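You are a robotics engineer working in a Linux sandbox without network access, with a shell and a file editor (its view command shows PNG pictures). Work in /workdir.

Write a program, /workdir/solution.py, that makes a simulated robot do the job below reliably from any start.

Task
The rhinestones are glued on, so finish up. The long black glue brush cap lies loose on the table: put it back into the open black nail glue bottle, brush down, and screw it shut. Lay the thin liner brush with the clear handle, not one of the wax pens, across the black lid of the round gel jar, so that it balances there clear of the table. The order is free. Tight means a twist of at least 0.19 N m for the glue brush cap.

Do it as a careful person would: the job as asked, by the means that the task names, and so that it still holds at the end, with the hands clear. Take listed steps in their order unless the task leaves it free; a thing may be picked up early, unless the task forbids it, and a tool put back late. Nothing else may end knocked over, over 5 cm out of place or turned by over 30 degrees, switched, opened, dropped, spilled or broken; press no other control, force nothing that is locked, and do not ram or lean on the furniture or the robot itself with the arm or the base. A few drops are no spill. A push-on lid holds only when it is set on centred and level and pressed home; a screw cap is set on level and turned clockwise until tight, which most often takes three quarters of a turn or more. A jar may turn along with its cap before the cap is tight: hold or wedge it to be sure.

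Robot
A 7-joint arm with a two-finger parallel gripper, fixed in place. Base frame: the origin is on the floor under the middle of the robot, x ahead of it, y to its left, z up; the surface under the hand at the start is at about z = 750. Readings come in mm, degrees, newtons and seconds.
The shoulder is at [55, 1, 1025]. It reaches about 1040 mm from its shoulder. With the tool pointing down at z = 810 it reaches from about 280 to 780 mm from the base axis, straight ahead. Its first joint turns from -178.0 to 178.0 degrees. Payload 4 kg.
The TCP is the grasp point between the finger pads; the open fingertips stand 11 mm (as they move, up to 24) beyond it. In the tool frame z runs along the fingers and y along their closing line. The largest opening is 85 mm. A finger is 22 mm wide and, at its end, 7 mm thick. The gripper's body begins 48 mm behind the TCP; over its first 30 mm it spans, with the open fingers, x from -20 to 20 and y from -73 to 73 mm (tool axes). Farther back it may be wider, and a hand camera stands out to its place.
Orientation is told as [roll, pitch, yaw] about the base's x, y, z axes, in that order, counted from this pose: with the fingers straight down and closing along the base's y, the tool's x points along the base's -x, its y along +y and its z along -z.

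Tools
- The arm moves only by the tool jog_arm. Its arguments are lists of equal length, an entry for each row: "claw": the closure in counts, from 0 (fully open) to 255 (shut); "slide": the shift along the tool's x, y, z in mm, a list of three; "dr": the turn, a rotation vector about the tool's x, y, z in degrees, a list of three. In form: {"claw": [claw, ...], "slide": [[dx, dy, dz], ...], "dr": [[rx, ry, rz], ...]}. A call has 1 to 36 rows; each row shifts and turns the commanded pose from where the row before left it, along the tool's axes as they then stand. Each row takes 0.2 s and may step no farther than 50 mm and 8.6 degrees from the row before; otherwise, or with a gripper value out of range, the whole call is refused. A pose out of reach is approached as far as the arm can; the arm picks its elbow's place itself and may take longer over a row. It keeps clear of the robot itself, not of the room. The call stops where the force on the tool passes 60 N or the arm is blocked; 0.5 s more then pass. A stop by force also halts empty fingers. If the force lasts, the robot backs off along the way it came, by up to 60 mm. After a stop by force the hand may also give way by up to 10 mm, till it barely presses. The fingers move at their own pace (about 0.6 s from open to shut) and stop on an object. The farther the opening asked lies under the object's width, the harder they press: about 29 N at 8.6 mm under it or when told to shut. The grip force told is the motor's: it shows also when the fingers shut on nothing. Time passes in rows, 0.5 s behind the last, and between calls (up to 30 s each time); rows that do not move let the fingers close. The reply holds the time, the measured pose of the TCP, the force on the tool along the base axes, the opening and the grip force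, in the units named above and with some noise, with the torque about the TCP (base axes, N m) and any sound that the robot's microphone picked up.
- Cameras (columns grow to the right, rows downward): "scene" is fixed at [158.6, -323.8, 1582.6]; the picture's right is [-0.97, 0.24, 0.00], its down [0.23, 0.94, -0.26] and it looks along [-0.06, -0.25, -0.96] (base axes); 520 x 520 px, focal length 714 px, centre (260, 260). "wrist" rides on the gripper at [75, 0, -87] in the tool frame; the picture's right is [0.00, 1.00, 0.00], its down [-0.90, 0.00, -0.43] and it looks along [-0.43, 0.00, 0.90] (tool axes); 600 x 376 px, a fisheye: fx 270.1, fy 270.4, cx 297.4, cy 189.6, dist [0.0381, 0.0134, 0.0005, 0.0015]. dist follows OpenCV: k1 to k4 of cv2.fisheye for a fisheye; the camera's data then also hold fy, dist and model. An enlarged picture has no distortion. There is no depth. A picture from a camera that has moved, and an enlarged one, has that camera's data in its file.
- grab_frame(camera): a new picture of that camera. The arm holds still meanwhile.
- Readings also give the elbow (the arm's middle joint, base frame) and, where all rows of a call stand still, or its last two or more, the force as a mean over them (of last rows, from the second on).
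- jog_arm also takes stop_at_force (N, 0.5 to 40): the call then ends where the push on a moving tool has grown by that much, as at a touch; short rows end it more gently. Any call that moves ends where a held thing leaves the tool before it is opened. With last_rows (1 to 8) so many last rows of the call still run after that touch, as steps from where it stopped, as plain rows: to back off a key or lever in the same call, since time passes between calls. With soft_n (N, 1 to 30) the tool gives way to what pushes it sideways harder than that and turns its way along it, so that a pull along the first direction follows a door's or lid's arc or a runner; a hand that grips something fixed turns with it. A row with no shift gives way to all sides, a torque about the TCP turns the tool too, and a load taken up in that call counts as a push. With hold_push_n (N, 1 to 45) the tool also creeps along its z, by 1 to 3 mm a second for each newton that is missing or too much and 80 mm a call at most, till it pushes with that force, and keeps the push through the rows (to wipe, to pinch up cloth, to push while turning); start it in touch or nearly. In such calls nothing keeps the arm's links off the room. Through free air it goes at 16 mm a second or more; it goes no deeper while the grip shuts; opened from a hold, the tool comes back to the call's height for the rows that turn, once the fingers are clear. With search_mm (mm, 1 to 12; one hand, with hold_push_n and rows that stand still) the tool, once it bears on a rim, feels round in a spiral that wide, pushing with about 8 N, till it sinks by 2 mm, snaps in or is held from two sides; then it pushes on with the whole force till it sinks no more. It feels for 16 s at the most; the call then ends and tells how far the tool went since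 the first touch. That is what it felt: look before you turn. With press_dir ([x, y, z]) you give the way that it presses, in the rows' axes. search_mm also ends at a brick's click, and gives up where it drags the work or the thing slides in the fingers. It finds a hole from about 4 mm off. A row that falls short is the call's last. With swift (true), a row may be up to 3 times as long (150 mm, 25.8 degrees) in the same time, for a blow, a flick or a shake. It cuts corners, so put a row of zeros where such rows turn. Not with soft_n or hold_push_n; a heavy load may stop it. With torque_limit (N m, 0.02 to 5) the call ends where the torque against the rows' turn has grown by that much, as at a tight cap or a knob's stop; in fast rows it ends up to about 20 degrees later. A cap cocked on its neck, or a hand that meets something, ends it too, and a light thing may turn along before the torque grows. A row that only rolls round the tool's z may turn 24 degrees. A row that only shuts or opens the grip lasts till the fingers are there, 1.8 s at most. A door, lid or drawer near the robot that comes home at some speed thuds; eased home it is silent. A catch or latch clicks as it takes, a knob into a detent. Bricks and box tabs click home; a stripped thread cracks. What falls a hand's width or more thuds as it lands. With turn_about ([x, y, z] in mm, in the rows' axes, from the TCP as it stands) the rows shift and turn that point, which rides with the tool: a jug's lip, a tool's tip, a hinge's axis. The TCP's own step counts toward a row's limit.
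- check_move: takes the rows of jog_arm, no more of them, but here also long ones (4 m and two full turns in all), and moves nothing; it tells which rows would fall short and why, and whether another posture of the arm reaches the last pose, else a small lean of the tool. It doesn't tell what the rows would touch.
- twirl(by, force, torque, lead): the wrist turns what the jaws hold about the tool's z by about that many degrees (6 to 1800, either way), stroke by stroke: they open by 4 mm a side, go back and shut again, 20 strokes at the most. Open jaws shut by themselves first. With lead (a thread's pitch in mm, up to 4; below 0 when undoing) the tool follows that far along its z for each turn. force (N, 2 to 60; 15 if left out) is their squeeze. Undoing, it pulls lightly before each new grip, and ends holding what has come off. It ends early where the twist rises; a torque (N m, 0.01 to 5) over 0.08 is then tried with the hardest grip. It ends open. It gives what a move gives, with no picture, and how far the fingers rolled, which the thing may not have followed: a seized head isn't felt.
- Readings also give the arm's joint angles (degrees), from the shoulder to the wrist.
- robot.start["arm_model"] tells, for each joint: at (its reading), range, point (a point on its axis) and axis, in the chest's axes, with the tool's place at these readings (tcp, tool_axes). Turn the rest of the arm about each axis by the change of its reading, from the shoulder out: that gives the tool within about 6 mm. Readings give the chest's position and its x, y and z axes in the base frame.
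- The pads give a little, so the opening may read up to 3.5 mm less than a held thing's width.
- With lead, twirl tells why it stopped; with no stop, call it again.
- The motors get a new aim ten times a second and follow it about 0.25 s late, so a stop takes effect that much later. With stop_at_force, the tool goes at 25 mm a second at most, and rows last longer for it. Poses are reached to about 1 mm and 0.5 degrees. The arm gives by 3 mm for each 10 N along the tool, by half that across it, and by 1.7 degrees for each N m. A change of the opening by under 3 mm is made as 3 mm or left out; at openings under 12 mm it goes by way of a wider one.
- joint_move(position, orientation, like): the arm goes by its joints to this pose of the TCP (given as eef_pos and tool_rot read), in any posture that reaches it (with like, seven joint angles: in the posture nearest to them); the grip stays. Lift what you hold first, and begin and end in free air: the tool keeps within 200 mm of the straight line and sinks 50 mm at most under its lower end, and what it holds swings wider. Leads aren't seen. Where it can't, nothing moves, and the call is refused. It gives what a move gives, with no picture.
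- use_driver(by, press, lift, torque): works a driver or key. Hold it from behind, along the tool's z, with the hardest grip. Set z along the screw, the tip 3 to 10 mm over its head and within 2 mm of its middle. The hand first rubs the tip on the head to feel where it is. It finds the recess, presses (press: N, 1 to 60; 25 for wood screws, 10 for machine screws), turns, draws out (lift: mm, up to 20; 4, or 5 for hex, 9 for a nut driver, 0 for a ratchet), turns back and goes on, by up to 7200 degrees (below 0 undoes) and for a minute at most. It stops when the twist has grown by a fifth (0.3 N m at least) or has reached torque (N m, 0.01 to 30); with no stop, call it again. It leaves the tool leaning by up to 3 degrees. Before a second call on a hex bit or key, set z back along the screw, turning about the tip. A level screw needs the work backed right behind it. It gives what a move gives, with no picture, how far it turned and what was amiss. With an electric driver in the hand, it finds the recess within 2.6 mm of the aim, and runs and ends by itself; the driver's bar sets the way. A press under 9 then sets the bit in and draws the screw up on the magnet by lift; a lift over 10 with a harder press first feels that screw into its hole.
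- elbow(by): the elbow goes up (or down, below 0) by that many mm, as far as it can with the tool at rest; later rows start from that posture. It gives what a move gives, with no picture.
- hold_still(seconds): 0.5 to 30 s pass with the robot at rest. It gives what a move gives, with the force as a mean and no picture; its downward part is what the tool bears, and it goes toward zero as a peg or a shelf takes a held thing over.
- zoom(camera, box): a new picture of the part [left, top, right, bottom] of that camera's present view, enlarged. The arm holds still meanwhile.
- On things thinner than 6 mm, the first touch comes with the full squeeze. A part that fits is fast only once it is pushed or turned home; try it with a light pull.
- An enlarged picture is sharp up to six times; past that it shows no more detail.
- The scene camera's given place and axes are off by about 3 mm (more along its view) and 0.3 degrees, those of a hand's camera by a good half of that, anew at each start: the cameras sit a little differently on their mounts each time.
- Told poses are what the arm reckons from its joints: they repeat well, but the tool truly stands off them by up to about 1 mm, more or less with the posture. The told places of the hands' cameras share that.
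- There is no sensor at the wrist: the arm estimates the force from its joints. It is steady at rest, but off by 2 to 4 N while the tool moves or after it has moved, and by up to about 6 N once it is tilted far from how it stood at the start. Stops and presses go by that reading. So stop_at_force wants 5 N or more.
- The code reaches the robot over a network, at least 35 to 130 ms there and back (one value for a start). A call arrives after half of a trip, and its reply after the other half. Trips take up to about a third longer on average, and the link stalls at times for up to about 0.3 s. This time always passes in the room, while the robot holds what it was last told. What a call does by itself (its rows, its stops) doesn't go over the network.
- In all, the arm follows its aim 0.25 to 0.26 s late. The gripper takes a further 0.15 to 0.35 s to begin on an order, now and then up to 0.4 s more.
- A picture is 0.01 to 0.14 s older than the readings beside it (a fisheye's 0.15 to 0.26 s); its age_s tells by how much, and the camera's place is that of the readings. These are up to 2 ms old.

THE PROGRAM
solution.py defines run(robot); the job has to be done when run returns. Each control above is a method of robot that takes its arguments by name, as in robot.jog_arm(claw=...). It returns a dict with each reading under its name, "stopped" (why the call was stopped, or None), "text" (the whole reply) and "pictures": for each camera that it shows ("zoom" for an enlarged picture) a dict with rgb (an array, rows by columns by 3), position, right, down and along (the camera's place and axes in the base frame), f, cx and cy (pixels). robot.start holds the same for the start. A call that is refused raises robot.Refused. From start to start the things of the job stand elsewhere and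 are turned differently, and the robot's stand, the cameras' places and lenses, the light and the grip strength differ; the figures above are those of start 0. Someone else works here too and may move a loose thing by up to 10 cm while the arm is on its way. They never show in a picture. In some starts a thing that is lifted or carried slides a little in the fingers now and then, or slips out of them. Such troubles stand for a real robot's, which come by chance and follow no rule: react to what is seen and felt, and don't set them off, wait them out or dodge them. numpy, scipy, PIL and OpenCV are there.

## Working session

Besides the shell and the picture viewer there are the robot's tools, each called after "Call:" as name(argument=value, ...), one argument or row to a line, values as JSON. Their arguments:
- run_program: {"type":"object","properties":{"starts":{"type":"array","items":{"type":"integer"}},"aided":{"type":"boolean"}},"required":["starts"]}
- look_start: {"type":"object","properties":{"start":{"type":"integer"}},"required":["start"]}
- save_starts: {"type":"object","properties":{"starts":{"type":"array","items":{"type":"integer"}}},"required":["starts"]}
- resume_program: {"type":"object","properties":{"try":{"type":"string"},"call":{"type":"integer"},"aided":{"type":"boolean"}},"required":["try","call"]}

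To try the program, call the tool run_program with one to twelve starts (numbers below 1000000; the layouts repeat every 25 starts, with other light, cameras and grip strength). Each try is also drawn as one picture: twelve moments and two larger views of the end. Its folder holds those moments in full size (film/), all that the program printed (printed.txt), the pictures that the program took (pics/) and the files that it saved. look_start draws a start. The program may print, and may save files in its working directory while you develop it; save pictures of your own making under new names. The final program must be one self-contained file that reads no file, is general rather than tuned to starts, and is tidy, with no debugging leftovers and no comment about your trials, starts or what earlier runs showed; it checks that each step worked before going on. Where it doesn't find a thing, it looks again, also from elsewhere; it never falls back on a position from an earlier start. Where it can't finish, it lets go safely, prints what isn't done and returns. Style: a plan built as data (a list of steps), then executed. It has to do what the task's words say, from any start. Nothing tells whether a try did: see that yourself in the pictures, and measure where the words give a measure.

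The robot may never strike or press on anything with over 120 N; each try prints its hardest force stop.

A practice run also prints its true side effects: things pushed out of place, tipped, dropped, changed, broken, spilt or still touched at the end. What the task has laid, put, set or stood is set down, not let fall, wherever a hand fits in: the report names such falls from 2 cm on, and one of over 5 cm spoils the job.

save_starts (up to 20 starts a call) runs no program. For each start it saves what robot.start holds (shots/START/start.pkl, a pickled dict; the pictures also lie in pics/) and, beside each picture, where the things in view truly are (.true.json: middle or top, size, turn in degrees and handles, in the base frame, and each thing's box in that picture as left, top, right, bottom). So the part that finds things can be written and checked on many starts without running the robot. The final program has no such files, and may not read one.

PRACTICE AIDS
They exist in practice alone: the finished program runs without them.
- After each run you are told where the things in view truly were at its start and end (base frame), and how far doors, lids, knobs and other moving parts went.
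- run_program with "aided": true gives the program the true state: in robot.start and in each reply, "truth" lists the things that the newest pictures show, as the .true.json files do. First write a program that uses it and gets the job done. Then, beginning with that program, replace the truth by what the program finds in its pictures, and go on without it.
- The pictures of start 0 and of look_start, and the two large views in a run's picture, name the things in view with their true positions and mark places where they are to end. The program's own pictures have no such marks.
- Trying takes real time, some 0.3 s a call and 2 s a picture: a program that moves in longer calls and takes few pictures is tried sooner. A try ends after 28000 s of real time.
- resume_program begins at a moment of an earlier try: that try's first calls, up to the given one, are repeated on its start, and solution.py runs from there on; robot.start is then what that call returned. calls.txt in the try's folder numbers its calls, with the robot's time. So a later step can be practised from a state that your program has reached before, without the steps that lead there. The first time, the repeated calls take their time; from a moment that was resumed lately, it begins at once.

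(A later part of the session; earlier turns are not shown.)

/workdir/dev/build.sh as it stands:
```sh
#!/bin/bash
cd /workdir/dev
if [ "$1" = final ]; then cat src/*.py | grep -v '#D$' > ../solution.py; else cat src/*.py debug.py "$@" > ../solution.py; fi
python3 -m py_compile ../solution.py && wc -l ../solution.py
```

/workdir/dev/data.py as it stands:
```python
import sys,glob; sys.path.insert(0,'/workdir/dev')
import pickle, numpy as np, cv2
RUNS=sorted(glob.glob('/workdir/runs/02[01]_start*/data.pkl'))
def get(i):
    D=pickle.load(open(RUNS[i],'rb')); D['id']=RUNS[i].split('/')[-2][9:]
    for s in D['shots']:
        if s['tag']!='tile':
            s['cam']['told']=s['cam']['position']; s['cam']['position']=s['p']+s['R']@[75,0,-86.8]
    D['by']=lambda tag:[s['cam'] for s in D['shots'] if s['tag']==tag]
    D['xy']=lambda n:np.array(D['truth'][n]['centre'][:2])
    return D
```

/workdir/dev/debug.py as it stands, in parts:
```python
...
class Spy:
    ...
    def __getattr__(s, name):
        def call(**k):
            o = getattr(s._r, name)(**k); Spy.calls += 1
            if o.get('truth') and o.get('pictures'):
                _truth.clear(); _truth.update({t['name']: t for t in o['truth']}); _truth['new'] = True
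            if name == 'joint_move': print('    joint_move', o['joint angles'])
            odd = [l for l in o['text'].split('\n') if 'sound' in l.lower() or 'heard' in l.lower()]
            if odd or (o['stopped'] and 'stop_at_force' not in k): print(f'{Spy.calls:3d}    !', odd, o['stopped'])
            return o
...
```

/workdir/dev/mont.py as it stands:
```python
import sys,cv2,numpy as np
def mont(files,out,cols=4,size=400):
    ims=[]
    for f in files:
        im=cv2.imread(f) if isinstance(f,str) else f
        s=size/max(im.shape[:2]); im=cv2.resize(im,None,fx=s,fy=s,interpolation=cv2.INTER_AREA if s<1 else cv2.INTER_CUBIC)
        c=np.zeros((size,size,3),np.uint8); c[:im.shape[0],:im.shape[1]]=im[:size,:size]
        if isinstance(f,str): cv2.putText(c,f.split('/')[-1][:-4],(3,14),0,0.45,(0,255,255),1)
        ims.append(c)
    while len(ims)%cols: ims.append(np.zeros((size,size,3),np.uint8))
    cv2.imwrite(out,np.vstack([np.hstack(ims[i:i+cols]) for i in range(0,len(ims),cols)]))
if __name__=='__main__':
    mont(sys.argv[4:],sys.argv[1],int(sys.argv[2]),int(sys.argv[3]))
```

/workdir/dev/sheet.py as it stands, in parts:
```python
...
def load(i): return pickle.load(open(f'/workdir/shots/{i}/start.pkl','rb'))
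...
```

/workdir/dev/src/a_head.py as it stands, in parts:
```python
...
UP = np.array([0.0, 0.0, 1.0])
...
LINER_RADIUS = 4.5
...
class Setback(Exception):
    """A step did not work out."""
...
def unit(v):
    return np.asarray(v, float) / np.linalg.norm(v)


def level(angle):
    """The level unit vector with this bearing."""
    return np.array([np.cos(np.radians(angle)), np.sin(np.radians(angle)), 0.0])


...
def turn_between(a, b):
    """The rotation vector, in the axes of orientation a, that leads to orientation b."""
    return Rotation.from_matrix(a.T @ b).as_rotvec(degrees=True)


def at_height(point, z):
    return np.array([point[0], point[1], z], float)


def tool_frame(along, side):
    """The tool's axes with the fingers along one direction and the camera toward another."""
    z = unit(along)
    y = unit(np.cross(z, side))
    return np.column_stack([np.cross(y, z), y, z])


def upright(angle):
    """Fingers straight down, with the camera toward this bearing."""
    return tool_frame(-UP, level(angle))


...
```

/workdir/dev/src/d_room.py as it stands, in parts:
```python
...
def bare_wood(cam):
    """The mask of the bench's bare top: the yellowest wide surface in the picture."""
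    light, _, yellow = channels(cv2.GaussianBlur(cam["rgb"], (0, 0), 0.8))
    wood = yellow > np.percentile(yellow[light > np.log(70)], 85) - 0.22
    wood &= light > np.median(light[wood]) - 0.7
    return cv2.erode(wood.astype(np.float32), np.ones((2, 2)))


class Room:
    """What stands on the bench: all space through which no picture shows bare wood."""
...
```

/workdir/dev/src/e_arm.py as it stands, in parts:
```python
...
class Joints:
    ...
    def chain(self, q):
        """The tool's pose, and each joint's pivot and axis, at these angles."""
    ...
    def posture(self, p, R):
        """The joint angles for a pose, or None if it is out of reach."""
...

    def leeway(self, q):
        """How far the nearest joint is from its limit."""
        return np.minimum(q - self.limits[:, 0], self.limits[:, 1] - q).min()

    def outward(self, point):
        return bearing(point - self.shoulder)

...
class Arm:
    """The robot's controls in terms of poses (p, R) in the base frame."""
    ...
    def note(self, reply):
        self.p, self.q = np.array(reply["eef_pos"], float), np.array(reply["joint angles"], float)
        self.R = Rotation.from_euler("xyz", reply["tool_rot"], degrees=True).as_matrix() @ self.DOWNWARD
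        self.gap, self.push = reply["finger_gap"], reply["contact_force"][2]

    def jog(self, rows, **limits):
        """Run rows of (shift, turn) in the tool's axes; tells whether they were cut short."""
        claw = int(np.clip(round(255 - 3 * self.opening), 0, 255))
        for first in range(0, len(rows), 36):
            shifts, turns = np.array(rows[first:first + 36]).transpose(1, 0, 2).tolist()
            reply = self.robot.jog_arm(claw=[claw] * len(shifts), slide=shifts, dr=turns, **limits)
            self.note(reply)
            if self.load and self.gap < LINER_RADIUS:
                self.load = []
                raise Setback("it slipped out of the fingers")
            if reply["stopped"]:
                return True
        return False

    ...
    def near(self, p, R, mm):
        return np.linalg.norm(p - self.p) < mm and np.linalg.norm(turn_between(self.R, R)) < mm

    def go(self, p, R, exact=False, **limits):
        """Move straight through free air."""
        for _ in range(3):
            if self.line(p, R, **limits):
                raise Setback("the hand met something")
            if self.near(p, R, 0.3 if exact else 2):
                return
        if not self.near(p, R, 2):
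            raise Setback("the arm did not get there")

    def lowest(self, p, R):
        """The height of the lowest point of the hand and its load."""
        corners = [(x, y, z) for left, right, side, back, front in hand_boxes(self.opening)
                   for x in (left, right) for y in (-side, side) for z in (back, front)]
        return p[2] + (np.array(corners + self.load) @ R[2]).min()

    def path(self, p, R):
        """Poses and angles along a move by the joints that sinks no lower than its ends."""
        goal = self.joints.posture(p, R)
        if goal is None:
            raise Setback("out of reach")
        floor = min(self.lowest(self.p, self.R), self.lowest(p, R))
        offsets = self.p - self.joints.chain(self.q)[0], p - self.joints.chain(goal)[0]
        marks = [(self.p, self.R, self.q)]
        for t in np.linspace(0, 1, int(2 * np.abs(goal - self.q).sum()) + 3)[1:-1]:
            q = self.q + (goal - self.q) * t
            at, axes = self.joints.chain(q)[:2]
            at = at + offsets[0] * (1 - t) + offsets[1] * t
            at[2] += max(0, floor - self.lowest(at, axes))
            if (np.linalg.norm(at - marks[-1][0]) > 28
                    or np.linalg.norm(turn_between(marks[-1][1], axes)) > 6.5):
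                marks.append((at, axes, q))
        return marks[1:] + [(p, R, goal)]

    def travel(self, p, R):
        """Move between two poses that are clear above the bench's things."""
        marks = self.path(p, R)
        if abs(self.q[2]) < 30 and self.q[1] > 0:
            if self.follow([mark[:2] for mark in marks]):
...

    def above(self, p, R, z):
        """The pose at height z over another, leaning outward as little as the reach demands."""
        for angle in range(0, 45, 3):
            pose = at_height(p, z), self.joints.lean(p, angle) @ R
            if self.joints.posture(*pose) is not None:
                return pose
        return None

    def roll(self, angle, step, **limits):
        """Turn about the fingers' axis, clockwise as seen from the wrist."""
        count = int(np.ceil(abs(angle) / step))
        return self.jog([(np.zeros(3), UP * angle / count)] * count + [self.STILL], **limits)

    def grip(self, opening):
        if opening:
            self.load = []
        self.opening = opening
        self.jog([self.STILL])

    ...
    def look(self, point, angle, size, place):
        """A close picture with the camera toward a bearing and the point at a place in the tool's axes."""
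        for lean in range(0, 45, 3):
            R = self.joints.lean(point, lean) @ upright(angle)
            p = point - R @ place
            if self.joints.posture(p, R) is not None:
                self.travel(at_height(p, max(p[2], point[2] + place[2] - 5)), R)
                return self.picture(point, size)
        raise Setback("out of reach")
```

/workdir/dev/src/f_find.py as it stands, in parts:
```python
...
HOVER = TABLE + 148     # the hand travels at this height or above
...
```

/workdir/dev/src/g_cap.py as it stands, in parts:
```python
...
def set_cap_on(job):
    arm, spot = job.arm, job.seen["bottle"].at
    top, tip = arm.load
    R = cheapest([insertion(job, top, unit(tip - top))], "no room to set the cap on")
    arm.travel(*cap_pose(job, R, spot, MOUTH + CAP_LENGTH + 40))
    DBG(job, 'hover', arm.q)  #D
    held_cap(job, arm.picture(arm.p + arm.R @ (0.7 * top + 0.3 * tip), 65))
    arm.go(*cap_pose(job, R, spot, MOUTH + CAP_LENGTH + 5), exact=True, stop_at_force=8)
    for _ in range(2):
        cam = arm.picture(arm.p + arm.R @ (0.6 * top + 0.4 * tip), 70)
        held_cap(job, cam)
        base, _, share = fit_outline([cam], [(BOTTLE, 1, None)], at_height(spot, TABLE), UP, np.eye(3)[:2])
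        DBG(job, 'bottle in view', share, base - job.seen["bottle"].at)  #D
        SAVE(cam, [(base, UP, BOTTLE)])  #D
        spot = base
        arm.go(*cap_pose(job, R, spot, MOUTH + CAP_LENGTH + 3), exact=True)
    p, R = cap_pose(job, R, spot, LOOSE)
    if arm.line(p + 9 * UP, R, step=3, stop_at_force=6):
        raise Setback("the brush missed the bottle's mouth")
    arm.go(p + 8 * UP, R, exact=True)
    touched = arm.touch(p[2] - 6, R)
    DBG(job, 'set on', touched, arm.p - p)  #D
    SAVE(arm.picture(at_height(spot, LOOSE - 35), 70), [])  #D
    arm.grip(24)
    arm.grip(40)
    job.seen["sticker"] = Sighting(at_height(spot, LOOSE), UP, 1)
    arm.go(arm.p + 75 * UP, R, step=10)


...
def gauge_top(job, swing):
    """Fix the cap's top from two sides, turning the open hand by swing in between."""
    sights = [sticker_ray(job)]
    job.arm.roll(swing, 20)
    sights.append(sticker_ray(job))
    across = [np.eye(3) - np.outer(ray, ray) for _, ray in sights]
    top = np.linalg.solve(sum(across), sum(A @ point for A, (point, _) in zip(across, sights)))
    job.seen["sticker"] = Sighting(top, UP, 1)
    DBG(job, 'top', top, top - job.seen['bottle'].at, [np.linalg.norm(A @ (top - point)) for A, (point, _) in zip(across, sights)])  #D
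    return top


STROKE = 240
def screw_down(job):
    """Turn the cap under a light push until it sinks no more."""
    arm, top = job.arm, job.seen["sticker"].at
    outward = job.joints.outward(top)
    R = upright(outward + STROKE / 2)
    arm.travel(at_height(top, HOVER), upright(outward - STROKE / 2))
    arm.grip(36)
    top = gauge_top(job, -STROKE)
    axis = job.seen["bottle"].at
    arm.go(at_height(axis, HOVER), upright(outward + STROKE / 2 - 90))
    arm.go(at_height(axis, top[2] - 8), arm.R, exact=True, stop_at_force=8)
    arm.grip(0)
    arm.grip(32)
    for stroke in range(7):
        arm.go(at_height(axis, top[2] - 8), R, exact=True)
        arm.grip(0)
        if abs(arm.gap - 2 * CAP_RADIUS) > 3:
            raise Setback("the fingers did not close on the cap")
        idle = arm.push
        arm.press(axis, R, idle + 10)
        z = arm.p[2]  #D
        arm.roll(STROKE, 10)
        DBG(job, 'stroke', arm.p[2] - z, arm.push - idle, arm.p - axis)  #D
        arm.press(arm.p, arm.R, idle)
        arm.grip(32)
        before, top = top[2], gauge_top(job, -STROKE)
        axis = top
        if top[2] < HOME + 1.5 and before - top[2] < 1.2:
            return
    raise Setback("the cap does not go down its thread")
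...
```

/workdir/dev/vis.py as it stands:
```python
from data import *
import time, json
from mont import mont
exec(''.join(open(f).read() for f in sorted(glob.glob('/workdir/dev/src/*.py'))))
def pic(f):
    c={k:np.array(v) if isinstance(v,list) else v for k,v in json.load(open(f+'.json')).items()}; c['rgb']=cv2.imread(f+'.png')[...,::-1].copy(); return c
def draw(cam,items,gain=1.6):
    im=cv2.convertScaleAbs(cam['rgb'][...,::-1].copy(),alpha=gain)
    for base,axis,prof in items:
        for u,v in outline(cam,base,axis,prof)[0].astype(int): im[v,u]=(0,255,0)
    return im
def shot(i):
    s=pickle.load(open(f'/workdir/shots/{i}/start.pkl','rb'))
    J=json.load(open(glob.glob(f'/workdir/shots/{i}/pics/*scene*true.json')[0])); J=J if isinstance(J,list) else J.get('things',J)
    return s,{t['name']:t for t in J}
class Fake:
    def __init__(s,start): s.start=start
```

Call:
run_program(
  starts=[0],
  aided=true,
)

```text
start 0: the program ran to its end; ended at 139 s after 43 calls; force stops 0; side effects: none; picture: runs/023_start0/film.png
truly, at the start (base frame, mm): nail glue bottle middle [237.0, -559.0, 778.0], turned -118.0 degrees; liner brush middle [131.0, -574.0, 755.0], turned -67.0 degrees; gel jar lid middle [116.0, -646.0, 789.0], turned 0.0 degrees; direction slider middle [-140.0, -503.0, 825.0], slid to 0.0 (shut 0.0, open 14.0); drill power switch middle [-132.0, -543.0, 822.0], turned to -13.0 degrees (shut -13.0, open 13.0); primer brush cap middle [75.0, -533.0, 787.0], turned 8.0 degrees; speed dial middle [-191.0, -542.0, 826.0], turned to 0.0 degrees (shut 0.0, open 270.0); nail drill control box middle [-170.0, -525.0, 785.0], turned 0.0 degrees; primer bottle middle [75.0, -533.0, 774.0], turned 8.0 degrees; blue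 wax pen middle [56.0, -533.0, 756.0], turned 97.0 degrees; cotton swab middle [71.0, -486.0, 752.0], turned 102.0 degrees; builder gel jar middle [116.0, -646.0, 770.0], turned 0.0 degrees; coiled cord middle [161.0, -405.0, 678.0]; glue brush cap middle [280.0, -567.0, 759.0], turned 0.0 degrees; gel curing lamp middle [-180.0, -825.0, 800.0], turned 0.0 degrees
truly, at the end (base frame, mm): nail glue bottle middle [237.0, -559.0, 778.0], turned -118.0 degrees; liner brush middle [131.0, -574.0, 755.0], turned -67.0 degrees; gel jar lid middle [116.0, -646.0, 789.0], turned 0.0 degrees; glue brush cap middle [280.0, -567.0, 759.0], turned 0.0 degrees; primer brush cap middle [75.0, -533.0, 787.0], turned 8.0 degrees; pearl wax pen middle [349.0, -480.0, 755.0], turned -67.0 degrees; builder gel jar middle [116.0, -646.0, 770.0], turned 0.0 degrees; primer bottle middle [75.0, -533.0, 774.0], turned 8.0 degrees; blue wax pen middle [56.0, -533.0, 756.0], turned 97.0 degrees; cotton swab middle [71.0, -486.0, 752.0], turned 102.0 degrees; quilted arm rest middle [216.0, -792.0, 772.0]; paper towel middle [460.0, -669.0, 751.0], its own corners [[531.0, -706.0, 750.0], [531.0, -706.0, 751.0], [427.0, -741.0, 751.0], [427.0, -741.0, 750.0]], 53% lying open; coiled cord middle [161.0, -405.0, 678.0]; nail drill handpiece middle [547.0, -465.0, 766.0], turned 0.0 degrees; handpiece cradle middle [550.0, -465.0, 761.0], turned 0.0 degrees; drill power switch middle [-132.0, -543.0, 822.0], turned to -13.0 degrees (shut -13.0, open 13.0)
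truly, parts that move: direction slider slides from 0 (shut) to 14 (open) mm: 0 at the start, 0 to 0 on the way, 0 at the end; drill power switch turns from -13 (shut) to 13 (open) degrees: -13 at the start, -13 to -13 on the way, -13 at the end; speed dial turns from 0 (shut) to 270 (open) degrees: 0 at the start, 0 to 0 on the way, 0 at the end
 -487. 1041.]
b-102 [-109.   37.  -15.   57.    9.   88.   -5.] [ -57. -546. 1041.]
b-72 [-82.  44. -22.  62.  16.  76. -10.] [ 241. -558.  948.]
roll slow [-86.  46. -31.  62.  22.  78.  26.] [ 241. -558.  948.]
roll slow [-89.  48. -38.  61.  28.  80.  63.] [ 241. -559.  948.]
roll slow [-92.  50. -47.  62.  35.  81.  99.] [ 241. -559.  948.]
roll slow [-89.  48. -39.  61.  28.  80.  63.] [ 241. -558.  949.]
roll slow [-86.  46. -31.  61.  22.  78.  26.] [ 241. -558.  949.]
roll slow [-82.  44. -21.  62.  15.  77.  -9.] [ 241. -558.  949.]
roll slow [-78.  43. -12.  62.   8.  76. -45.] [ 241. -559.  948.]
roll slow [-74.  42.  -3.  62.   2.  75. -81.] [ 241. -559.  948.]
roll slow [ -69.   42.    6.   63.   -4.   75. -118.] [ 241. -558.  948.]
roll fast [-97.  58. -70.  61.  53.  90. -30.] [ 240. -558.  948.]
roll fast [-99.  66. -88.  61.  68.  99.  84.] [ 241. -558.  948.]
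roll fast [-75.  42.  -6.  62.   4.  76.  -3.] [ 241. -559.  949.]
elbow up [-75.  42.  -6.  62.   4.  76.  -3.] [ 241. -558.  948.]
line [-75.  42.  -6.  61.   4.  77.  -3.] [ 241. -558.  958.]
roll fast [-97.  57. -68.  60.  51.  91.  91.] [ 241. -558.  958.]
elbow up [-77.  42. -10.  61.   7.  77. 116.] [ 241. -558.  958.]
line [-77.  42. -10.  60.   7.  79. 116.] [ 241. -559.  968.]
still [-77.  42. -10.  60.   7.  79. 116.] [ 241. -559.  968.]
up down [-77.  42. -10.  60.   7.  79. 116.] [ 241. -558.  968.]
up down [-76.  42. -10.  59.   7.  79. 116.] [ 241. -558.  969.]
up down [-76.  42. -10.  60.   7.  79. 116.] [ 241. -559.  968.]
roll fast [-46.  52.  67.  62. -47.  91.  27.] [ 241. -558.  968.]
flat 0 want [-72.  31.   0. 136.   0. -62.   0.] [ -25.   53.   73.  138. -157.   73.  125.] [ 241. -558. 1000.]
back [-47.  50.  64.  57. -44.  94.  25.] [ 240. -557.  999.]
flat -30 want [-47.  35.   0. 123. -62. -63.  20.] [   1.   80.   95.  125. -136.   26.   60.] [ 242. -557. 1000.]
back [ -93.   51.  -58.   54. -139.  -92.  157.] [ 240. -558. 1001.]
flat 30 want [-97.  35.   0. 123.  62. -63. -20.] [-113.   37.  -22.  122.   62.  -52.  -13.] [ 241. -556. 1000.]
back [-92.  49. -53.  55.  37.  90. -21.] [ 241. -557. 1000.]
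flat -60 want [ -41.   46.    0.   93. -100.  -79.   42.] [ -2.  76.  85.  95.  -4.  37. -80.] [ 241. -557. 1000.]
back [-58.  43.  34.  56. -22.  87.  13.] [ 241. -557. 1000.]
flat 60 want [-103.   46.    0.   93.  100.  -79.  -42.] [-139.   88.  -94.   92.   27.   40.   64.] [ 241. -557. 1001.]
back [-91.  48. -48.  55.  33.  89. -19.] [ 241. -557. 1000.]
```

```bash
cd /workdir/dev; python3 - <<'EOF'
s=open('src/e_arm.py').read()
i=s.index('    def path(self'); j=s.index('    def above(self')
s=s[:i]+'''    def path(self, p, R):
        """Poses and angles along a move by the joints that sinks no lower than its ends."""
        goal = self.joints.posture(p, R)
        if goal is None:
            raise Setback("out of reach")
        floor = min(self.lowest(self.p, self.R), self.lowest(p, R))
        count = int(np.abs(goal - self.q)[1:6].max() / 25) + 1
        marks = []
        for q in np.linspace(self.q, goal, count + 1)[1:-1]:
            at, axes = self.joints.chain(q)[:2]
            marks.append((at + max(0, floor + 8 - self.lowest(at, axes)) * UP, axes, q))
        return marks + [(p, R, goal)]

    def travel(self, p, R):
        """Move between two poses that are clear above the bench's things."""
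        for at, axes, q in self.path(p, R):
            angles = Rotation.from_matrix(axes @ self.DOWNWARD).as_euler("xyz", degrees=True)
            if self.heed(self.robot.joint_move(position=at.tolist(), orientation=angles.tolist(),
                                               like=q.tolist())):
                raise Setback("the hand met something")

'''+s[j:]
s=s.replace('''            reply = self.robot.jog_arm(claw=[claw] * len(shifts), slide=shifts, dr=turns, **limits)
            self.note(reply)
            if self.load and self.gap < LINER_RADIUS:
                self.load = []
                raise Setback("it slipped out of the fingers")
            if reply["stopped"]:
                return True
''','''            if self.heed(self.robot.jog_arm(claw=[claw] * len(shifts), slide=shifts, dr=turns, **limits)):
                return True
''')
s=s.replace('''    def jog(self''','''    def heed(self, reply):
        """Take in the reply to a move; tells whether the move was cut short."""
        self.note(reply)
        if self.load and self.gap < LINER_RADIUS:
            self.load = []
            raise Setback("it slipped out of the fingers")
        return bool(reply["stopped"])

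    def jog(self''')
s=s.replace('''                self.travel(at_height(p, max(p[2], point[2] + place[2] - 5)), R)
''','''                self.travel(p, R)
                self.jog([self.STILL])
''').replace('''            p = point - R @ place
''','''            p = at_height(point - R @ place, point[2] + place[2])
''').replace("def roll(self, angle, step, **limits)","def roll(self, angle, step=10, **limits)")
s=s.replace('''            if self.near(p, R, 0.3 if exact else 2):''','''            if exact: DBG(None, '      go', self.p - p, turn_between(R, self.R), quiet=True)  #D
            if self.near(p, R, 0.3 if exact else 2):''')
open('src/e_arm.py','w').write(s)
g=open('src/g_cap.py').read()
g=g.replace("job.arm.roll(swing, 20)","job.arm.roll(swing)").replace("arm.roll(STROKE, 10)","arm.roll(STROKE)")
g=g.replace('''    arm.travel(at_height(top, HOVER), upright(outward - STROKE / 2))
    arm.grip(36)
    top = gauge_top(job, -STROKE)
''','''    arm.travel(at_height(top, HOVER), upright(outward))
    arm.grip(36)
    top = gauge_top(job, -STROKE / 2)
''')
g=g.replace('''    DBG(job, 'hover', arm.q)  #D
''','''    arm.jog([arm.STILL])
    DBG(job, 'hover', arm.q)  #D
''')
g=g.replace('''        spot = base
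''','''        if share < 0.2:
            raise Setback("the bottle is no longer there")
        spot = base
''')
open('src/g_cap.py','w').write(g)
d=open('debug.py').read()
d=d.replace("            if name == 'joint_move': print('    joint_move', o['joint angles'])\n","")
open('debug.py','w').write(d)
EOF
cat > t10.py <<'EOF'
from vis import *
DBG=lambda *a,**k:None
def sim(a,p,R,label):
    m=a.path(p,R); q0=a.q; lows=[];P=[]
    for at,ax,q in m:
        q1=q.copy()
        for it in range(4):
            c=a.joints.chain(q1); e=np.r_[at-c[0],np.radians(c[1]@turn_between(c[1],ax))*300]
            Jm=np.vstack([np.cross(c[3],c[0]-c[2]).T,c[3].T*300])
            q1=q1+np.degrees(np.linalg.lstsq(Jm,e,rcond=1e-3)[0])
        for t in np.linspace(0,1,8):
            c=a.joints.chain(q0+(q1-q0)*t); lows.append(a.lowest(*c[:2])); P.append(c[0])
        q0=q1
    P=np.array(P); d=unit(p-a.p); off=(P-a.p)-np.clip((P-a.p)@d,0,np.linalg.norm(p-a.p))[:,None]*d
    r=np.hypot(P[:,0]-60,P[:,1])
    print(label,len(m),'low',round(lows[0]),round(min(lows)),round(lows[-1]),'dev',np.linalg.norm(off,axis=1).max().round(),'zmax',P[:,2].max().round(),'r',r[0].round(),r.min().round(),r.max().round(),r[-1].round(),np.round(q0))
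    a.p,a.R,a.q=p,R,q0
s,T=shot(0); a=Arm(Fake(s)); J=a.joints; a.opening=0
for rb,sw in ((680,0),(586,0),(586,20),(586,40),(520,40),(470,50),(470,70)):
    a.load=[np.array([17,0,14.]),np.array([-75,0,38.])]
    a.p,a.R=at_height(J.shoulder+620*level(-70),898),tool_frame(-UP*np.cos(.26)-np.sin(.26)*level(-70),level(-70)); a.p,a.R=a.above(a.p,a.R,898); a.q=J.posture(a.p,a.R)
    R=tool_frame(np.cos(.26)*level(-75+sw)-np.sin(.26)*UP,UP); p=at_height(J.shoulder+rb*level(-75),942)-R@a.load[0]
    if J.posture(p,R) is None: print(rb,sw,'no'); continue
    sim(a,p,R,f'{rb} {sw} there'); a.load=[]; a.p=a.p-10*UP; a.q=J.posture(a.p,a.R)
    sim(a,at_height(J.shoulder+rb*level(-75),898),upright(-75),'    back')
EOF
python3 t10.py; ./build.sh
```

```text
680 0 there 7 low 872 844 847 dev 93.0 zmax 939.0 r 620.0 620.0 750.0 662.0 [-75.  46.   0. 123.   0. -64.  -0.]
    back 7 low 887 874 874 dev 82.0 zmax 919.0 r 662.0 662.0 762.0 680.0 [-75.  61.  -0.  34.   0.  86.   0.]
586 0 there 8 low 872 843 847 dev 103.0 zmax 939.0 r 620.0 568.0 717.0 568.0 [-75.  45.   0. 140.   0. -80.  -0.]
    back 7 low 887 874 874 dev 64.0 zmax 919.0 r 568.0 568.0 650.0 586.0 [-75.  44.   0.  68.  -0.  68.   0.]
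586 20 there 8 low 872 842 847 dev 197.0 zmax 938.0 r 620.0 569.0 735.0 569.0 [-96.  45.   0. 133.  41. -74.  -1.]
    back 6 low 887 874 874 dev 132.0 zmax 919.0 r 569.0 569.0 665.0 586.0 [-75.  44.   0.  68.  -0.  68.   0.]
586 40 there 8 low 872 839 847 dev 295.0 zmax 938.0 r 620.0 572.0 800.0 572.0 [-106.   47.    0.  116.   76.  -70.  -17.]
    back 6 low 887 873 874 dev 218.0 zmax 919.0 r 573.0 573.0 727.0 586.0 [-75.  44.   0.  68.  -0.  68.   0.]
520 40 there 8 low 872 836 847 dev 324.0 zmax 941.0 r 620.0 506.0 770.0 506.0 [-111.   45.    0.  126.   79.  -73.   -8.]
    back 6 low 887 874 874 dev 204.0 zmax 919.0 r 507.0 507.0 649.0 520.0 [-75.  36.   0.  84.  -0.  60.   0.]
470 50 there 8 low 872 834 847 dev 376.0 zmax 937.0 r 620.0 459.0 791.0 459.0 [-117.   46.    0.  123.   95.  -76.  -11.]
    back 6 low 887 873 874 dev 225.0 zmax 919.0 r 459.0 459.0 631.0 470.0 [-75.  30.   0.  95.  -0.  55.   0.]
470 70 no
1112 ../solution.py
```

```bash
cd /workdir/dev; python3 - <<'EOF'
s=open('src/e_arm.py').read()
i=s.index('    def path(self'); j=s.index('    def travel(self')
s=s[:i]+'''    def path(self, p, R):
        """Poses and angles along a straight way on which the joints turn evenly and nothing sinks."""
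        goal = self.joints.posture(p, R)
        if goal is None:
            raise Setback("out of reach")
        floor = min(self.lowest(self.p, self.R), self.lowest(p, R))
        count = int(np.abs(goal - self.q)[1:6].max() / 22) + 1
        marks = []
        for t in np.arange(1, count) / count:
            q, aim = self.q + t * (goal - self.q), self.p + t * (p - self.p)
            for _ in range(12):
                at, axes = self.joints.chain(q)[:2]
                q = self.joints.nudge(q, at_height(aim, max(aim[2], at[2] + floor + 5 - self.lowest(at, axes))))
            marks.append((*self.joints.chain(q)[:2], q))
        return marks + [(p, R, goal)]

'''+s[j:]
s=s.replace('''    def leeway(self, q):''','''    def nudge(self, q, aim):
        """These angles with shoulder and elbow turned so that the TCP comes closer to a point."""
        tcp, _, pivots, axes = self.chain(q)
        rates = np.radians(np.cross(axes, tcp - pivots)) * np.array([1, 1, 0, 1, 0, 0, 0])[:, None]
        q = q + np.linalg.solve(rates @ rates.T + np.eye(7), rates @ (aim - tcp))
        return np.clip(q, self.limits[:, 0] + [5, 5, 0, 16, 0, 0, 0], self.limits[:, 1] - 4)

    def leeway(self, q):''')
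open('src/e_arm.py','w').write(s)
EOF
cat >> t10.py <<'EOF'
for i in (1,4,6,9):
    s,T=shot(i); a=Arm(Fake(s)); J=a.joints
    out=J.outward(np.array(T['gel jar lid']['centre']))-18
    sim(a,at_height(J.shoulder+550*level(out),1040),upright(out),f'start {i}')
    sim(a,at_height(J.shoulder+550*level(out+44),1040),upright(out+44),f'  next')
    sim(a,at_height(J.shoulder+690*level(out+10),900),upright(out+100),f'  next')
    sim(a,at_height(J.shoulder+460*level(out+30),900),upright(out-60),f'  next')
EOF
python3 t10.py; ./build.sh
```

```text
680 0 there 8 low 872 847 847 dev 13.0 zmax 936.0 r 620.0 620.0 662.0 662.0 [-75.  46.   0. 123.   0. -64.  -0.]
    back 7 low 887 874 874 dev 3.0 zmax 919.0 r 662.0 662.0 682.0 680.0 [-75.  61.  -0.  34.   0.  86.   0.]
586 0 there 9 low 872 847 847 dev 14.0 zmax 936.0 r 620.0 568.0 621.0 568.0 [-75.  45.   0. 140.   0. -80.  -0.]
    back 7 low 887 874 874 dev 2.0 zmax 919.0 r 568.0 568.0 587.0 586.0 [-75.  44.   0.  68.  -0.  68.   0.]
586 20 there 9 low 872 846 847 dev 10.0 zmax 935.0 r 620.0 569.0 621.0 569.0 [-96.  45.   0. 133.  41. -74.  -1.]
    back 7 low 887 874 874 dev 4.0 zmax 919.0 r 569.0 569.0 586.0 586.0 [-75.  44.   0.  68.  -0.  68.   0.]
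586 40 there 8 low 872 846 847 dev 9.0 zmax 935.0 r 620.0 572.0 621.0 572.0 [-106.   47.    0.  116.   76.  -70.  -17.]
    back 7 low 887 874 874 dev 6.0 zmax 919.0 r 573.0 573.0 586.0 586.0 [-75.  44.   0.  68.  -0.  68.   0.]
520 40 there 9 low 872 845 847 dev 8.0 zmax 934.0 r 620.0 506.0 620.0 506.0 [-111.   45.    0.  126.   79.  -73.   -8.]
    back 7 low 887 874 874 dev 5.0 zmax 919.0 r 507.0 507.0 520.0 520.0 [-75.  36.   0.  84.  -0.  60.   0.]
470 50 there 9 low 872 845 847 dev 8.0 zmax 934.0 r 620.0 459.0 620.0 459.0 [-117.   46.    0.  123.   95.  -76.  -11.]
    back 6 low 887 873 874 dev 8.0 zmax 919.0 r 459.0 459.0 471.0 470.0 [-75.  30.   0.  95.  -0.  55.   0.]
470 70 no
start 1 2 low 1013 1013 1016 dev 16.0 zmax 1045.0 r 403.0 403.0 550.0 550.0 [-65.  34.   0.  60.  -0.  86.   0.]
  next 1 low 1016 1016 1016 dev 39.0 zmax 1040.0 r 550.0 550.0 550.0 550.0 [-21.  34.   0.  60.  -0.  86.   0.]
  next 2 low 1016 876 876 dev 11.0 zmax 1040.0 r 550.0 550.0 690.0 690.0 [-55.  63.  -0.  28.   0.  89.  90.]
  next 4 low 876 876 876 dev 7.0 zmax 907.0 r 690.0 460.0 690.0 460.0 [-36.  29.   0.  97.  -0.  54. -90.]
start 4 2 low 993 993 1016 dev 6.0 zmax 1040.0 r 490.0 490.0 550.0 550.0 [-61.  34.   0.  60.  -0.  86.   0.]
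  next 1 low 1016 1016 1016 dev 39.0 zmax 1040.0 r 550.0 550.0 550.0 550.0 [-17.  34.   0.  60.  -0.  86.   0.]
  next 2 low 1016 876 876 dev 11.0 zmax 1040.0 r 550.0 550.0 690.0 690.0 [-51.  63.  -0.  28.   0.  89.  90.]
  next 4 low 876 876 876 dev 7.0 zmax 907.0 r 690.0 460.0 690.0 460.0 [-31.  29.   0.  97.  -0.  54. -90.]
start 6 3 low 987 986 1016 dev 9.0 zmax 1040.0 r 483.0 431.0 550.0 550.0 [-66.  34.   0.  60.  -0.  86.   0.]
  next 1 low 1016 1016 1016 dev 39.0 zmax 1040.0 r 550.0 550.0 550.0 550.0 [-22.  34.   0.  60.  -0.  86.   0.]
  next 2 low 1016 876 876 dev 11.0 zmax 1040.0 r 550.0 550.0 690.0 690.0 [-56.  63.  -0.  28.   0.  89.  90.]
  next 4 low 876 876 876 dev 7.0 zmax 907.0 r 690.0 460.0 690.0 460.0 [-36.  29.   0.  97.  -0.  54. -90.]
start 9 4 low 1039 1006 1016 dev 179.0 zmax 1226.0 r 409.0 354.0 550.0 550.0 [-66.  34.   0.  60.  -0.  86.   0.]
  next 1 low 1016 1016 1016 dev 39.0 zmax 1040.0 r 550.0 550.0 550.0 550.0 [-22.  34.   0.  60.  -0.  86.   0.]
  next 2 low 1016 876 876 dev 12.0 zmax 1040.0 r 550.0 550.0 690.0 690.0 [-56.  63.  -0.  28.   0.  89.  90.]
  next 4 low 876 876 876 dev 7.0 zmax 907.0 r 690.0 460.0 690.0 460.0 [-36.  29.   0.  97.  -0.  54. -90.]
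1122 ../solution.py
```

```bash
cd /workdir/dev; sed -i 's|count = int(np.abs(goal - self.q)\[1:6\].max() / 22) + 1|count = int(np.max(np.abs(goal - self.q) / [35, 22, 22, 22, 22, 22, 200])) + 1|' src/e_arm.py; python3 t10.py | tail -4; ./build.sh
```

```text
start 9 6 low 1039 1014 1016 dev 148.0 zmax 1201.0 r 409.0 361.0 550.0 550.0 [-66.  34.   0.  60.  -0.  86.   0.]
  next 2 low 1016 1016 1016 dev 11.0 zmax 1045.0 r 550.0 510.0 550.0 550.0 [-22.  34.   0.  60.  -0.  86.   0.]
  next 2 low 1016 876 876 dev 12.0 zmax 1040.0 r 550.0 550.0 690.0 690.0 [-56.  63.  -0.  28.   0.  89.  90.]
  next 4 low 876 876 876 dev 7.0 zmax 907.0 r 690.0 460.0 690.0 460.0 [-36.  29.   0.  97.  -0.  54. -90.]
1122 ../solution.py
```

Call:
run_program(
  starts=[0],
  aided=true,
)

```text
start 0: the program crashed; ended at 302 s after 181 calls; force stops 0; side effects: liner brush is still touched; picture: runs/024_start0/film.png
truly, at the start (base frame, mm): nail glue bottle middle [237.0, -559.0, 778.0], turned -118.0 degrees; liner brush middle [131.0, -574.0, 755.0], turned -67.0 degrees; gel jar lid middle [116.0, -646.0, 789.0], turned 0.0 degrees; direction slider middle [-140.0, -503.0, 825.0], slid to 0.0 (shut 0.0, open 14.0); drill power switch middle [-132.0, -543.0, 822.0], turned to -13.0 degrees (shut -13.0, open 13.0); primer brush cap middle [75.0, -533.0, 787.0], turned 8.0 degrees; speed dial middle [-191.0, -542.0, 826.0], turned to 0.0 degrees (shut 0.0, open 270.0); nail drill control box middle [-170.0, -525.0, 785.0], turned 0.0 degrees; primer bottle middle [75.0, -533.0, 774.0], turned 8.0 degrees; blue wax pen middle [56.0, -533.0, 756.0], turned 97.0 degrees; cotton swab middle [71.0, -486.0, 752.0], turned 102.0 degrees; builder gel jar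 middle [116.0, -646.0, 770.0], turned 0.0 degrees; coiled cord middle [161.0, -405.0, 678.0]; glue brush cap middle [280.0, -567.0, 759.0], turned 0.0 degrees; gel curing lamp middle [-180.0, -825.0, 800.0], turned 0.0 degrees
truly, at the end (base frame, mm): nail glue bottle middle [236.0, -560.0, 778.0], turned -80.0 degrees; liner brush middle [131.0, -573.0, 877.0], turned -67.0 degrees; gel jar lid middle [116.0, -646.0, 789.0], turned 0.0 degrees; primer brush cap middle [75.0, -533.0, 787.0], turned 8.0 degrees; glue brush cap middle [236.0, -560.0, 803.0], turned 41.0 degrees; primer bottle middle [75.0, -533.0, 774.0], turned 8.0 degrees; builder gel jar middle [116.0, -646.0, 770.0], turned 0.0 degrees; blue wax pen middle [56.0, -533.0, 756.0], turned 97.0 degrees; cotton swab middle [71.0, -486.0, 752.0], turned 102.0 degrees; quilted arm rest middle [216.0, -792.0, 772.0]; drill power switch middle [-132.0, -543.0, 822.0], turned to -13.0 degrees (shut -13.0, open 13.0); coiled cord middle [161.0, -405.0, 678.0]; pearl wax pen middle [349.0, -480.0, 755.0], turned -67.0 degrees; direction slider middle [-140.0, -503.0, 825.0], slid to 0.0 (shut 0.0, open 14.0); nail drill control box middle [-170.0, -525.0, 785.0], turned 0.0 degrees; speed dial middle [-191.0, -542.0, 826.0], turned to 0.0 degrees (shut 0.0, open 270.0)
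truly, parts that move: direction slider slides from 0 (shut) to 14 (open) mm: 0 at the start, 0 to 0 on the way, 0 at the end; drill power switch turns from -13 (shut) to 13 (open) degrees: -13 at the start, -13 to -13 on the way, -13 at the end; speed dial turns from 0 (shut) to 270 (open) degrees: 0 at the start, 0 to 0 on the way, 0 at the end; dust collector switch turns from -13 (shut) to 13 (open) degrees: -13 at the start, -13 to -13 on the way, -13 at the end; sanding band turns from 0 (shut) to 360 (open) degrees: -0 at the start, -0 to -0 on the way, -0 at the end
20       go [0.70 0.29 0.34] [0.40 0.10 -0.20] 
123 stroke 0.10 8.40 [0.20 -2.81 -7.66] 
126 sticker 0.88  C[236, -560, 803]t0 B[236, -560]y-23t0 rel140
128 sticker 0.85  C[236, -560, 803]t0 B[236, -560]y-23t0 rel140
128 top [235.75 -560.42 850.88] [-1.25 -0.97 70.88] [0.51 0.51] 
128 -- tighten 
131       go [-0.05 0.32 0.32] [-0.10 -0.00 0.02] 
132       go [0.45 0.22 0.22] [-0.10 0.00 -0.08] 
133       go [-0.55 -0.58 -0.98] [-0.10 0.00 -0.08] 
141 pressed 0.60 49.30 [0.65 -1.18 23.02] 
142 turned False 48.90 [0.85 -1.28 22.92] [-0.08 -0.04 0.03] 
143 turned False 46.90 [0.95 -1.38 22.92] [-0.12 0.05 0.09] 
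144 turned False 46.60 [0.05 -1.58 22.92] [-0.06 0.34 0.02] 
145 turned False 49.30 [0.35 -1.48 22.92] [-0.33 0.23 0.06] 
152 sticker 0.88  C[236, -560, 803]t0 B[236, -560]y-80t0 rel121
154 sticker 0.84  C[236, -560, 803]t0 B[236, -560]y-80t0 rel121
154 top [235.73 -560.59 850.70] [-1.27 -1.14 70.70] [0.34 0.34] 
154 -- survey 
163 -- find jar  C[236, -560, 803]t0 B[236, -560]y-80t0 rel121
166   recognise jar <[115.82 -645.63 795.00] 0.0 s0.75>  C[236, -560, 803]t0 B[236, -560]y-80t0 rel121
166 -- find liner 
169   recognise liner <[130.52 -573.73 754.50] -67.0 s0.89>  C[236, -560, 803]t0 B[236, -560]y-80t0 rel121
169 -- take_liner 
169 liner grip -5 0.00 -0.96 
173   recognise liner <[130.92 -573.53 754.50] -67.0 s0.89>  C[236, -560, 803]t0 B[236, -560]y-80t0 rel121
173 last look <[130.92 -573.53 754.50] -67.0 s0.89> [0.40 0.20 0.00] 
174       go [-0.47 -0.27 0.20] [0.20 0.10 0.30] 
175       go [-0.47 -0.27 0.20] [0.20 0.10 0.30] 
176       go [0.43 0.33 -0.60] [-0.20 -0.20 -0.30] 
177 touch 749.83 [0.43 0.23 -1.10] 
179 grip 8.70 
181 -- lay_liner 
cpu 16 calls 181
Traceback (most recent call last):
  File "solution.py", line 1121, in run
    try: _run(Spy(robot))
         ~~~~^^^^^^^^^^^^
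  File "solution.py", line 1072, in run
    action(job, *arguments)
    ~~~~~~^^^^^^^^^^^^^^^^^
  File "solution.py", line 1045, in lay_liner
    p, R = cheapest([laying(job, job.rest[1], end + 0.47 * (tip - end))], "no room over the jar")
           ~~~~~~~~^^^^^^^^^^^^^^^^^^^^^^^^^^^^^^^^^^^^^^^^^^^^^^^^^^^^^^^^^^^^^^^^^^^^^^^^^^^^^^
  File "solution.py", line 763, in cheapest
    raise Setback(complaint)
<run_path>.Setback: no room over the jar
```

```bash
cd /workdir; head -75 runs/024_start0/printed.txt | cut -c1-170; python3 dev/mont.py dev/m.png 3 400 runs/024_start0/dbg_*.png
```

```text
  0 -- survey 
 10 -- find bottle  C[280, -567, 759]t90 B[237, -559]y-118t0
 13   recognise bottle <[239.32 -562.63 780.00] 0.0 s0.90>  C[280, -567, 759]t90 B[237, -559]y-118t0
 13 -- gauge_bottle 
 16   recognise bottle <[239.92 -557.23 780.00] 0.0 s0.91>  C[280, -567, 759]t90 B[237, -559]y-118t0
 19   recognise bottle <[232.32 -562.23 780.00] 0.0 s0.90>  C[280, -567, 759]t90 B[237, -559]y-118t0
 19 bottle 237.00 -559.45 [-4.38 1.21 2.71] 
 19 -- find cap 
 22   recognise cap <[279.62 -585.43 759.00] 89.0 s0.76>  C[280, -567, 759]t90 B[237, -559]y-118t0
 22 -- take_cap 
 22 cap grip 13 5.00 7.07 
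 27   recognise cap <[280.22 -585.63 759.00] 89.0 s0.65>  C[280, -567, 759]t90 B[237, -559]y-118t0
 27 last look <[280.22 -585.63 759.00] 89.0 s0.65> [0.60 -0.20 0.00] 
 28       go [0.30 -0.28 -0.57] [-0.20 -0.30 -0.00] 
 29       go [0.40 -0.38 -0.27] [-0.20 -0.30 -0.00] 
 30       go [-0.20 0.32 0.43] [0.20 0.30 -0.00] 
 31 touch 749.24 [-0.60 0.62 -1.77] 
 33 grip 18.40 
 35 -- set_cap_on 
 44 hover [-38.50 54.90 3.30 115.70 -73.30 -79.90 8.30] 
 45 held 0.82 [-2.12 -0.34 -0.08] [-2.08 -0.77 0.38] 17.90  C[238, -558, 894]t1 B[237, -559]y-118t0 rel115
 46       go [-0.49 -0.37 -0.45] [-0.16 0.10 -0.13] 
 47       go [0.71 0.83 0.75] [-0.14 -0.02 0.35] 
 48       go [-0.59 -0.47 -1.15] [0.34 0.10 -0.22] 
 49 held 0.80 [-0.32 0.02 0.23] [-0.34 -0.10 -0.09] 17.90  C[236, -558, 859]t1 B[237, -559]y-118t0 rel116
 49 bottle in view 0.30 [0.52 -0.49 -30.00] 
 50       go [0.11 -0.43 0.67] [-0.15 -0.09 -0.09] 
 51       go [0.21 0.77 -0.53] [-0.15 -0.09 -0.10] 
 52       go [0.11 -0.43 0.67] [-0.15 -0.09 -0.09] 
 53 held 0.77 [0.09 0.04 -0.01] [0.09 0.05 0.05] 17.90  C[237, -559, 859]t1 B[237, -559]y-118t0 rel115
 53 bottle in view 0.29 [0.59 -0.60 -30.00] 
 54       go [-0.11 -0.31 -0.26] [0.37 -0.17 0.35] 
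 55       go [-0.01 0.59 -0.06] [-0.15 0.34 -0.03] 
 56       go [-0.51 -0.51 0.14] [-0.15 -0.06 -0.08] 
 58       go [-0.31 0.09 0.14] [-0.15 -0.16 -0.07] 
 59       go [0.79 -0.21 0.14] [-0.15 -0.06 -0.06] 
 60       go [-0.51 -0.01 -0.06] [0.37 0.33 0.45] 
 61 set on True [-0.31 0.09 -1.16] 
 65 -- screw_down  C[237, -558, 811]t1 B[236, -559]y-118t1 rel115
 74 sticker 0.86  C[236, -559, 810]t0 B[236, -559]y-118t0 rel115
 76 sticker 0.84  C[236, -559, 810]t0 B[236, -559]y-118t0 rel115
 76 top [236.35 -559.57 858.02] [-0.64 -0.12 78.02] [0.24 0.24] 
 78       go [-0.30 0.25 -0.22] [0.00 0.00 0.00] 
 79       go [-0.20 0.15 0.08] [0.00 0.00 0.00] 
 82       go [-0.20 0.15 -0.22] [0.00 -0.40 0.30] 
 83       go [0.20 -0.45 -0.12] [-0.20 0.30 -0.20] 
 84       go [0.20 -0.35 -0.22] [0.30 0.10 -0.20] 
 88 stroke -2.10 7.20 [-1.00 -0.55 67.40] 
 91 sticker 0.83  C[238, -559, 808]t0 B[238, -559]y-122t0 rel239
 93 sticker 0.83  C[238, -559, 808]t0 B[238, -559]y-122t0 rel239
 93 top [237.21 -559.40 855.55] [0.22 0.06 75.55] [0.37 0.37] 
 94       go [-0.01 0.10 -0.25] [-0.30 0.10 0.00] 
 95       go [0.09 0.10 -0.35] [0.20 -0.10 0.00] 
 96       go [0.09 0.10 -0.25] [0.20 -0.10 0.00] 
100 stroke -2.30 5.30 [0.69 -1.30 -10.45] 
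103 sticker 0.83  C[237, -559, 806]t0 B[237, -559]y-126t0 rel3
105 sticker 0.81  C[237, -559, 806]t0 B[237, -559]y-126t0 rel3
105 top [237.01 -559.82 852.67] [0.02 -0.36 72.67] [0.56 0.56] 
106       go [0.29 0.42 0.33] [-0.40 -0.10 0.20] 
107       go [-0.91 -0.38 -0.87] [0.20 0.10 -0.30] 
108       go [0.19 0.42 0.23] [0.00 -0.30 0.20] 
112 stroke -2.00 6.40 [0.19 -0.78 -9.87] 
115 sticker 0.85  C[236, -559, 803]t0 B[236, -559]y-144t0 rel141
117 sticker 0.84  C[236, -559, 803]t0 B[236, -559]y-144t0 rel141
117 top [236.20 -560.19 850.96] [-0.80 -0.74 70.96] [0.44 0.44] 
118       go [0.60 0.09 0.14] [-0.20 -0.00 0.20] 
119       go [-0.40 0.29 -0.56] [0.40 0.10 -0.10] 
120       go [0.70 0.29 0.34] [0.40 0.10 -0.20] 
123 stroke 0.10 8.40 [0.20 -2.81 -7.66] 
126 sticker 0.88  C[236, -560, 803]t0 B[236, -560]y-23t0 rel140
128 sticker 0.85  C[236, -560, 803]t0 B[236, -560]y-23t0 rel140
128 top [235.75 -560.42 850.88] [-1.25 -0.97 70.88] [0.51 0.51] 
128 -- tighten 
131       go [-0.05 0.32 0.32] [-0.10 -0.00 0.02] 
132       go [0.45 0.22 0.22] [-0.10 0.00 -0.08] 
```

View /workdir/dev/m.png

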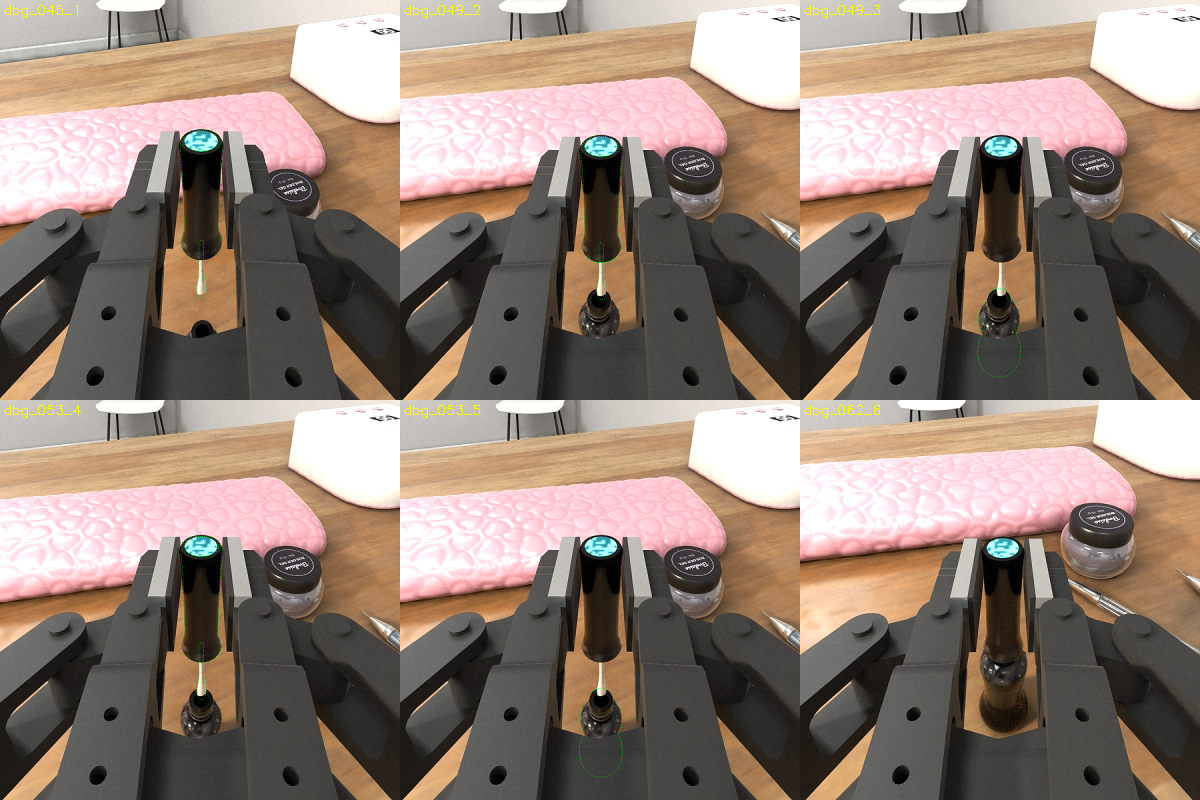

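```bash
cd /workdir/dev; ls ../runs/024_start0/pics | grep wrist.png; cat > t11.py <<'EOF'
from vis import *
import sys
def heightmap(room,centre,half=260,k=2):
    im=np.zeros((half*2*k,half*2*k),np.float32)
    P=room.points[np.argsort(room.points[:,2])]
    for x,y,z in P:
        u,v=int((x-centre[0]+half)*k),int((centre[1]-y+half)*k)
        if 0<=u<len(im) and 0<=v<len(im): im[max(0,v-3):v+3,max(0,u-3):u+3]=z-750
    return cv2.applyColorMap(np.uint8(np.clip(im*2.4,0,255)),cv2.COLORMAP_TURBO)
if __name__=='__main__':
    fs=sorted(glob.glob(sys.argv[1]+'/pics/*_wrist.png'))[1:]
    out=[]
    for g in (fs[:3],fs[3:6]):
        cams=[pic(f[:-4]) for f in g]; c=np.array([130,-590,750.])
        out.append(heightmap(Room(cams,c),c))
    top=np.hstack([cv2.resize(o,(600,600)) for o in out])
    b=np.hstack([np.uint8(cams[k]['rgb'][...,::-1]*(1-0.6*bare_wood(cams[k]))[...,None]) for k in (0,2)])
    cv2.imwrite('m.png',np.vstack([top,b]))
EOF
python3 t11.py ../runs/024_start0
```

```text
000_wrist.png
006_wrist.png
009_wrist.png
012_wrist.png
189_wrist.png
192_wrist.png
194_wrist.png
```

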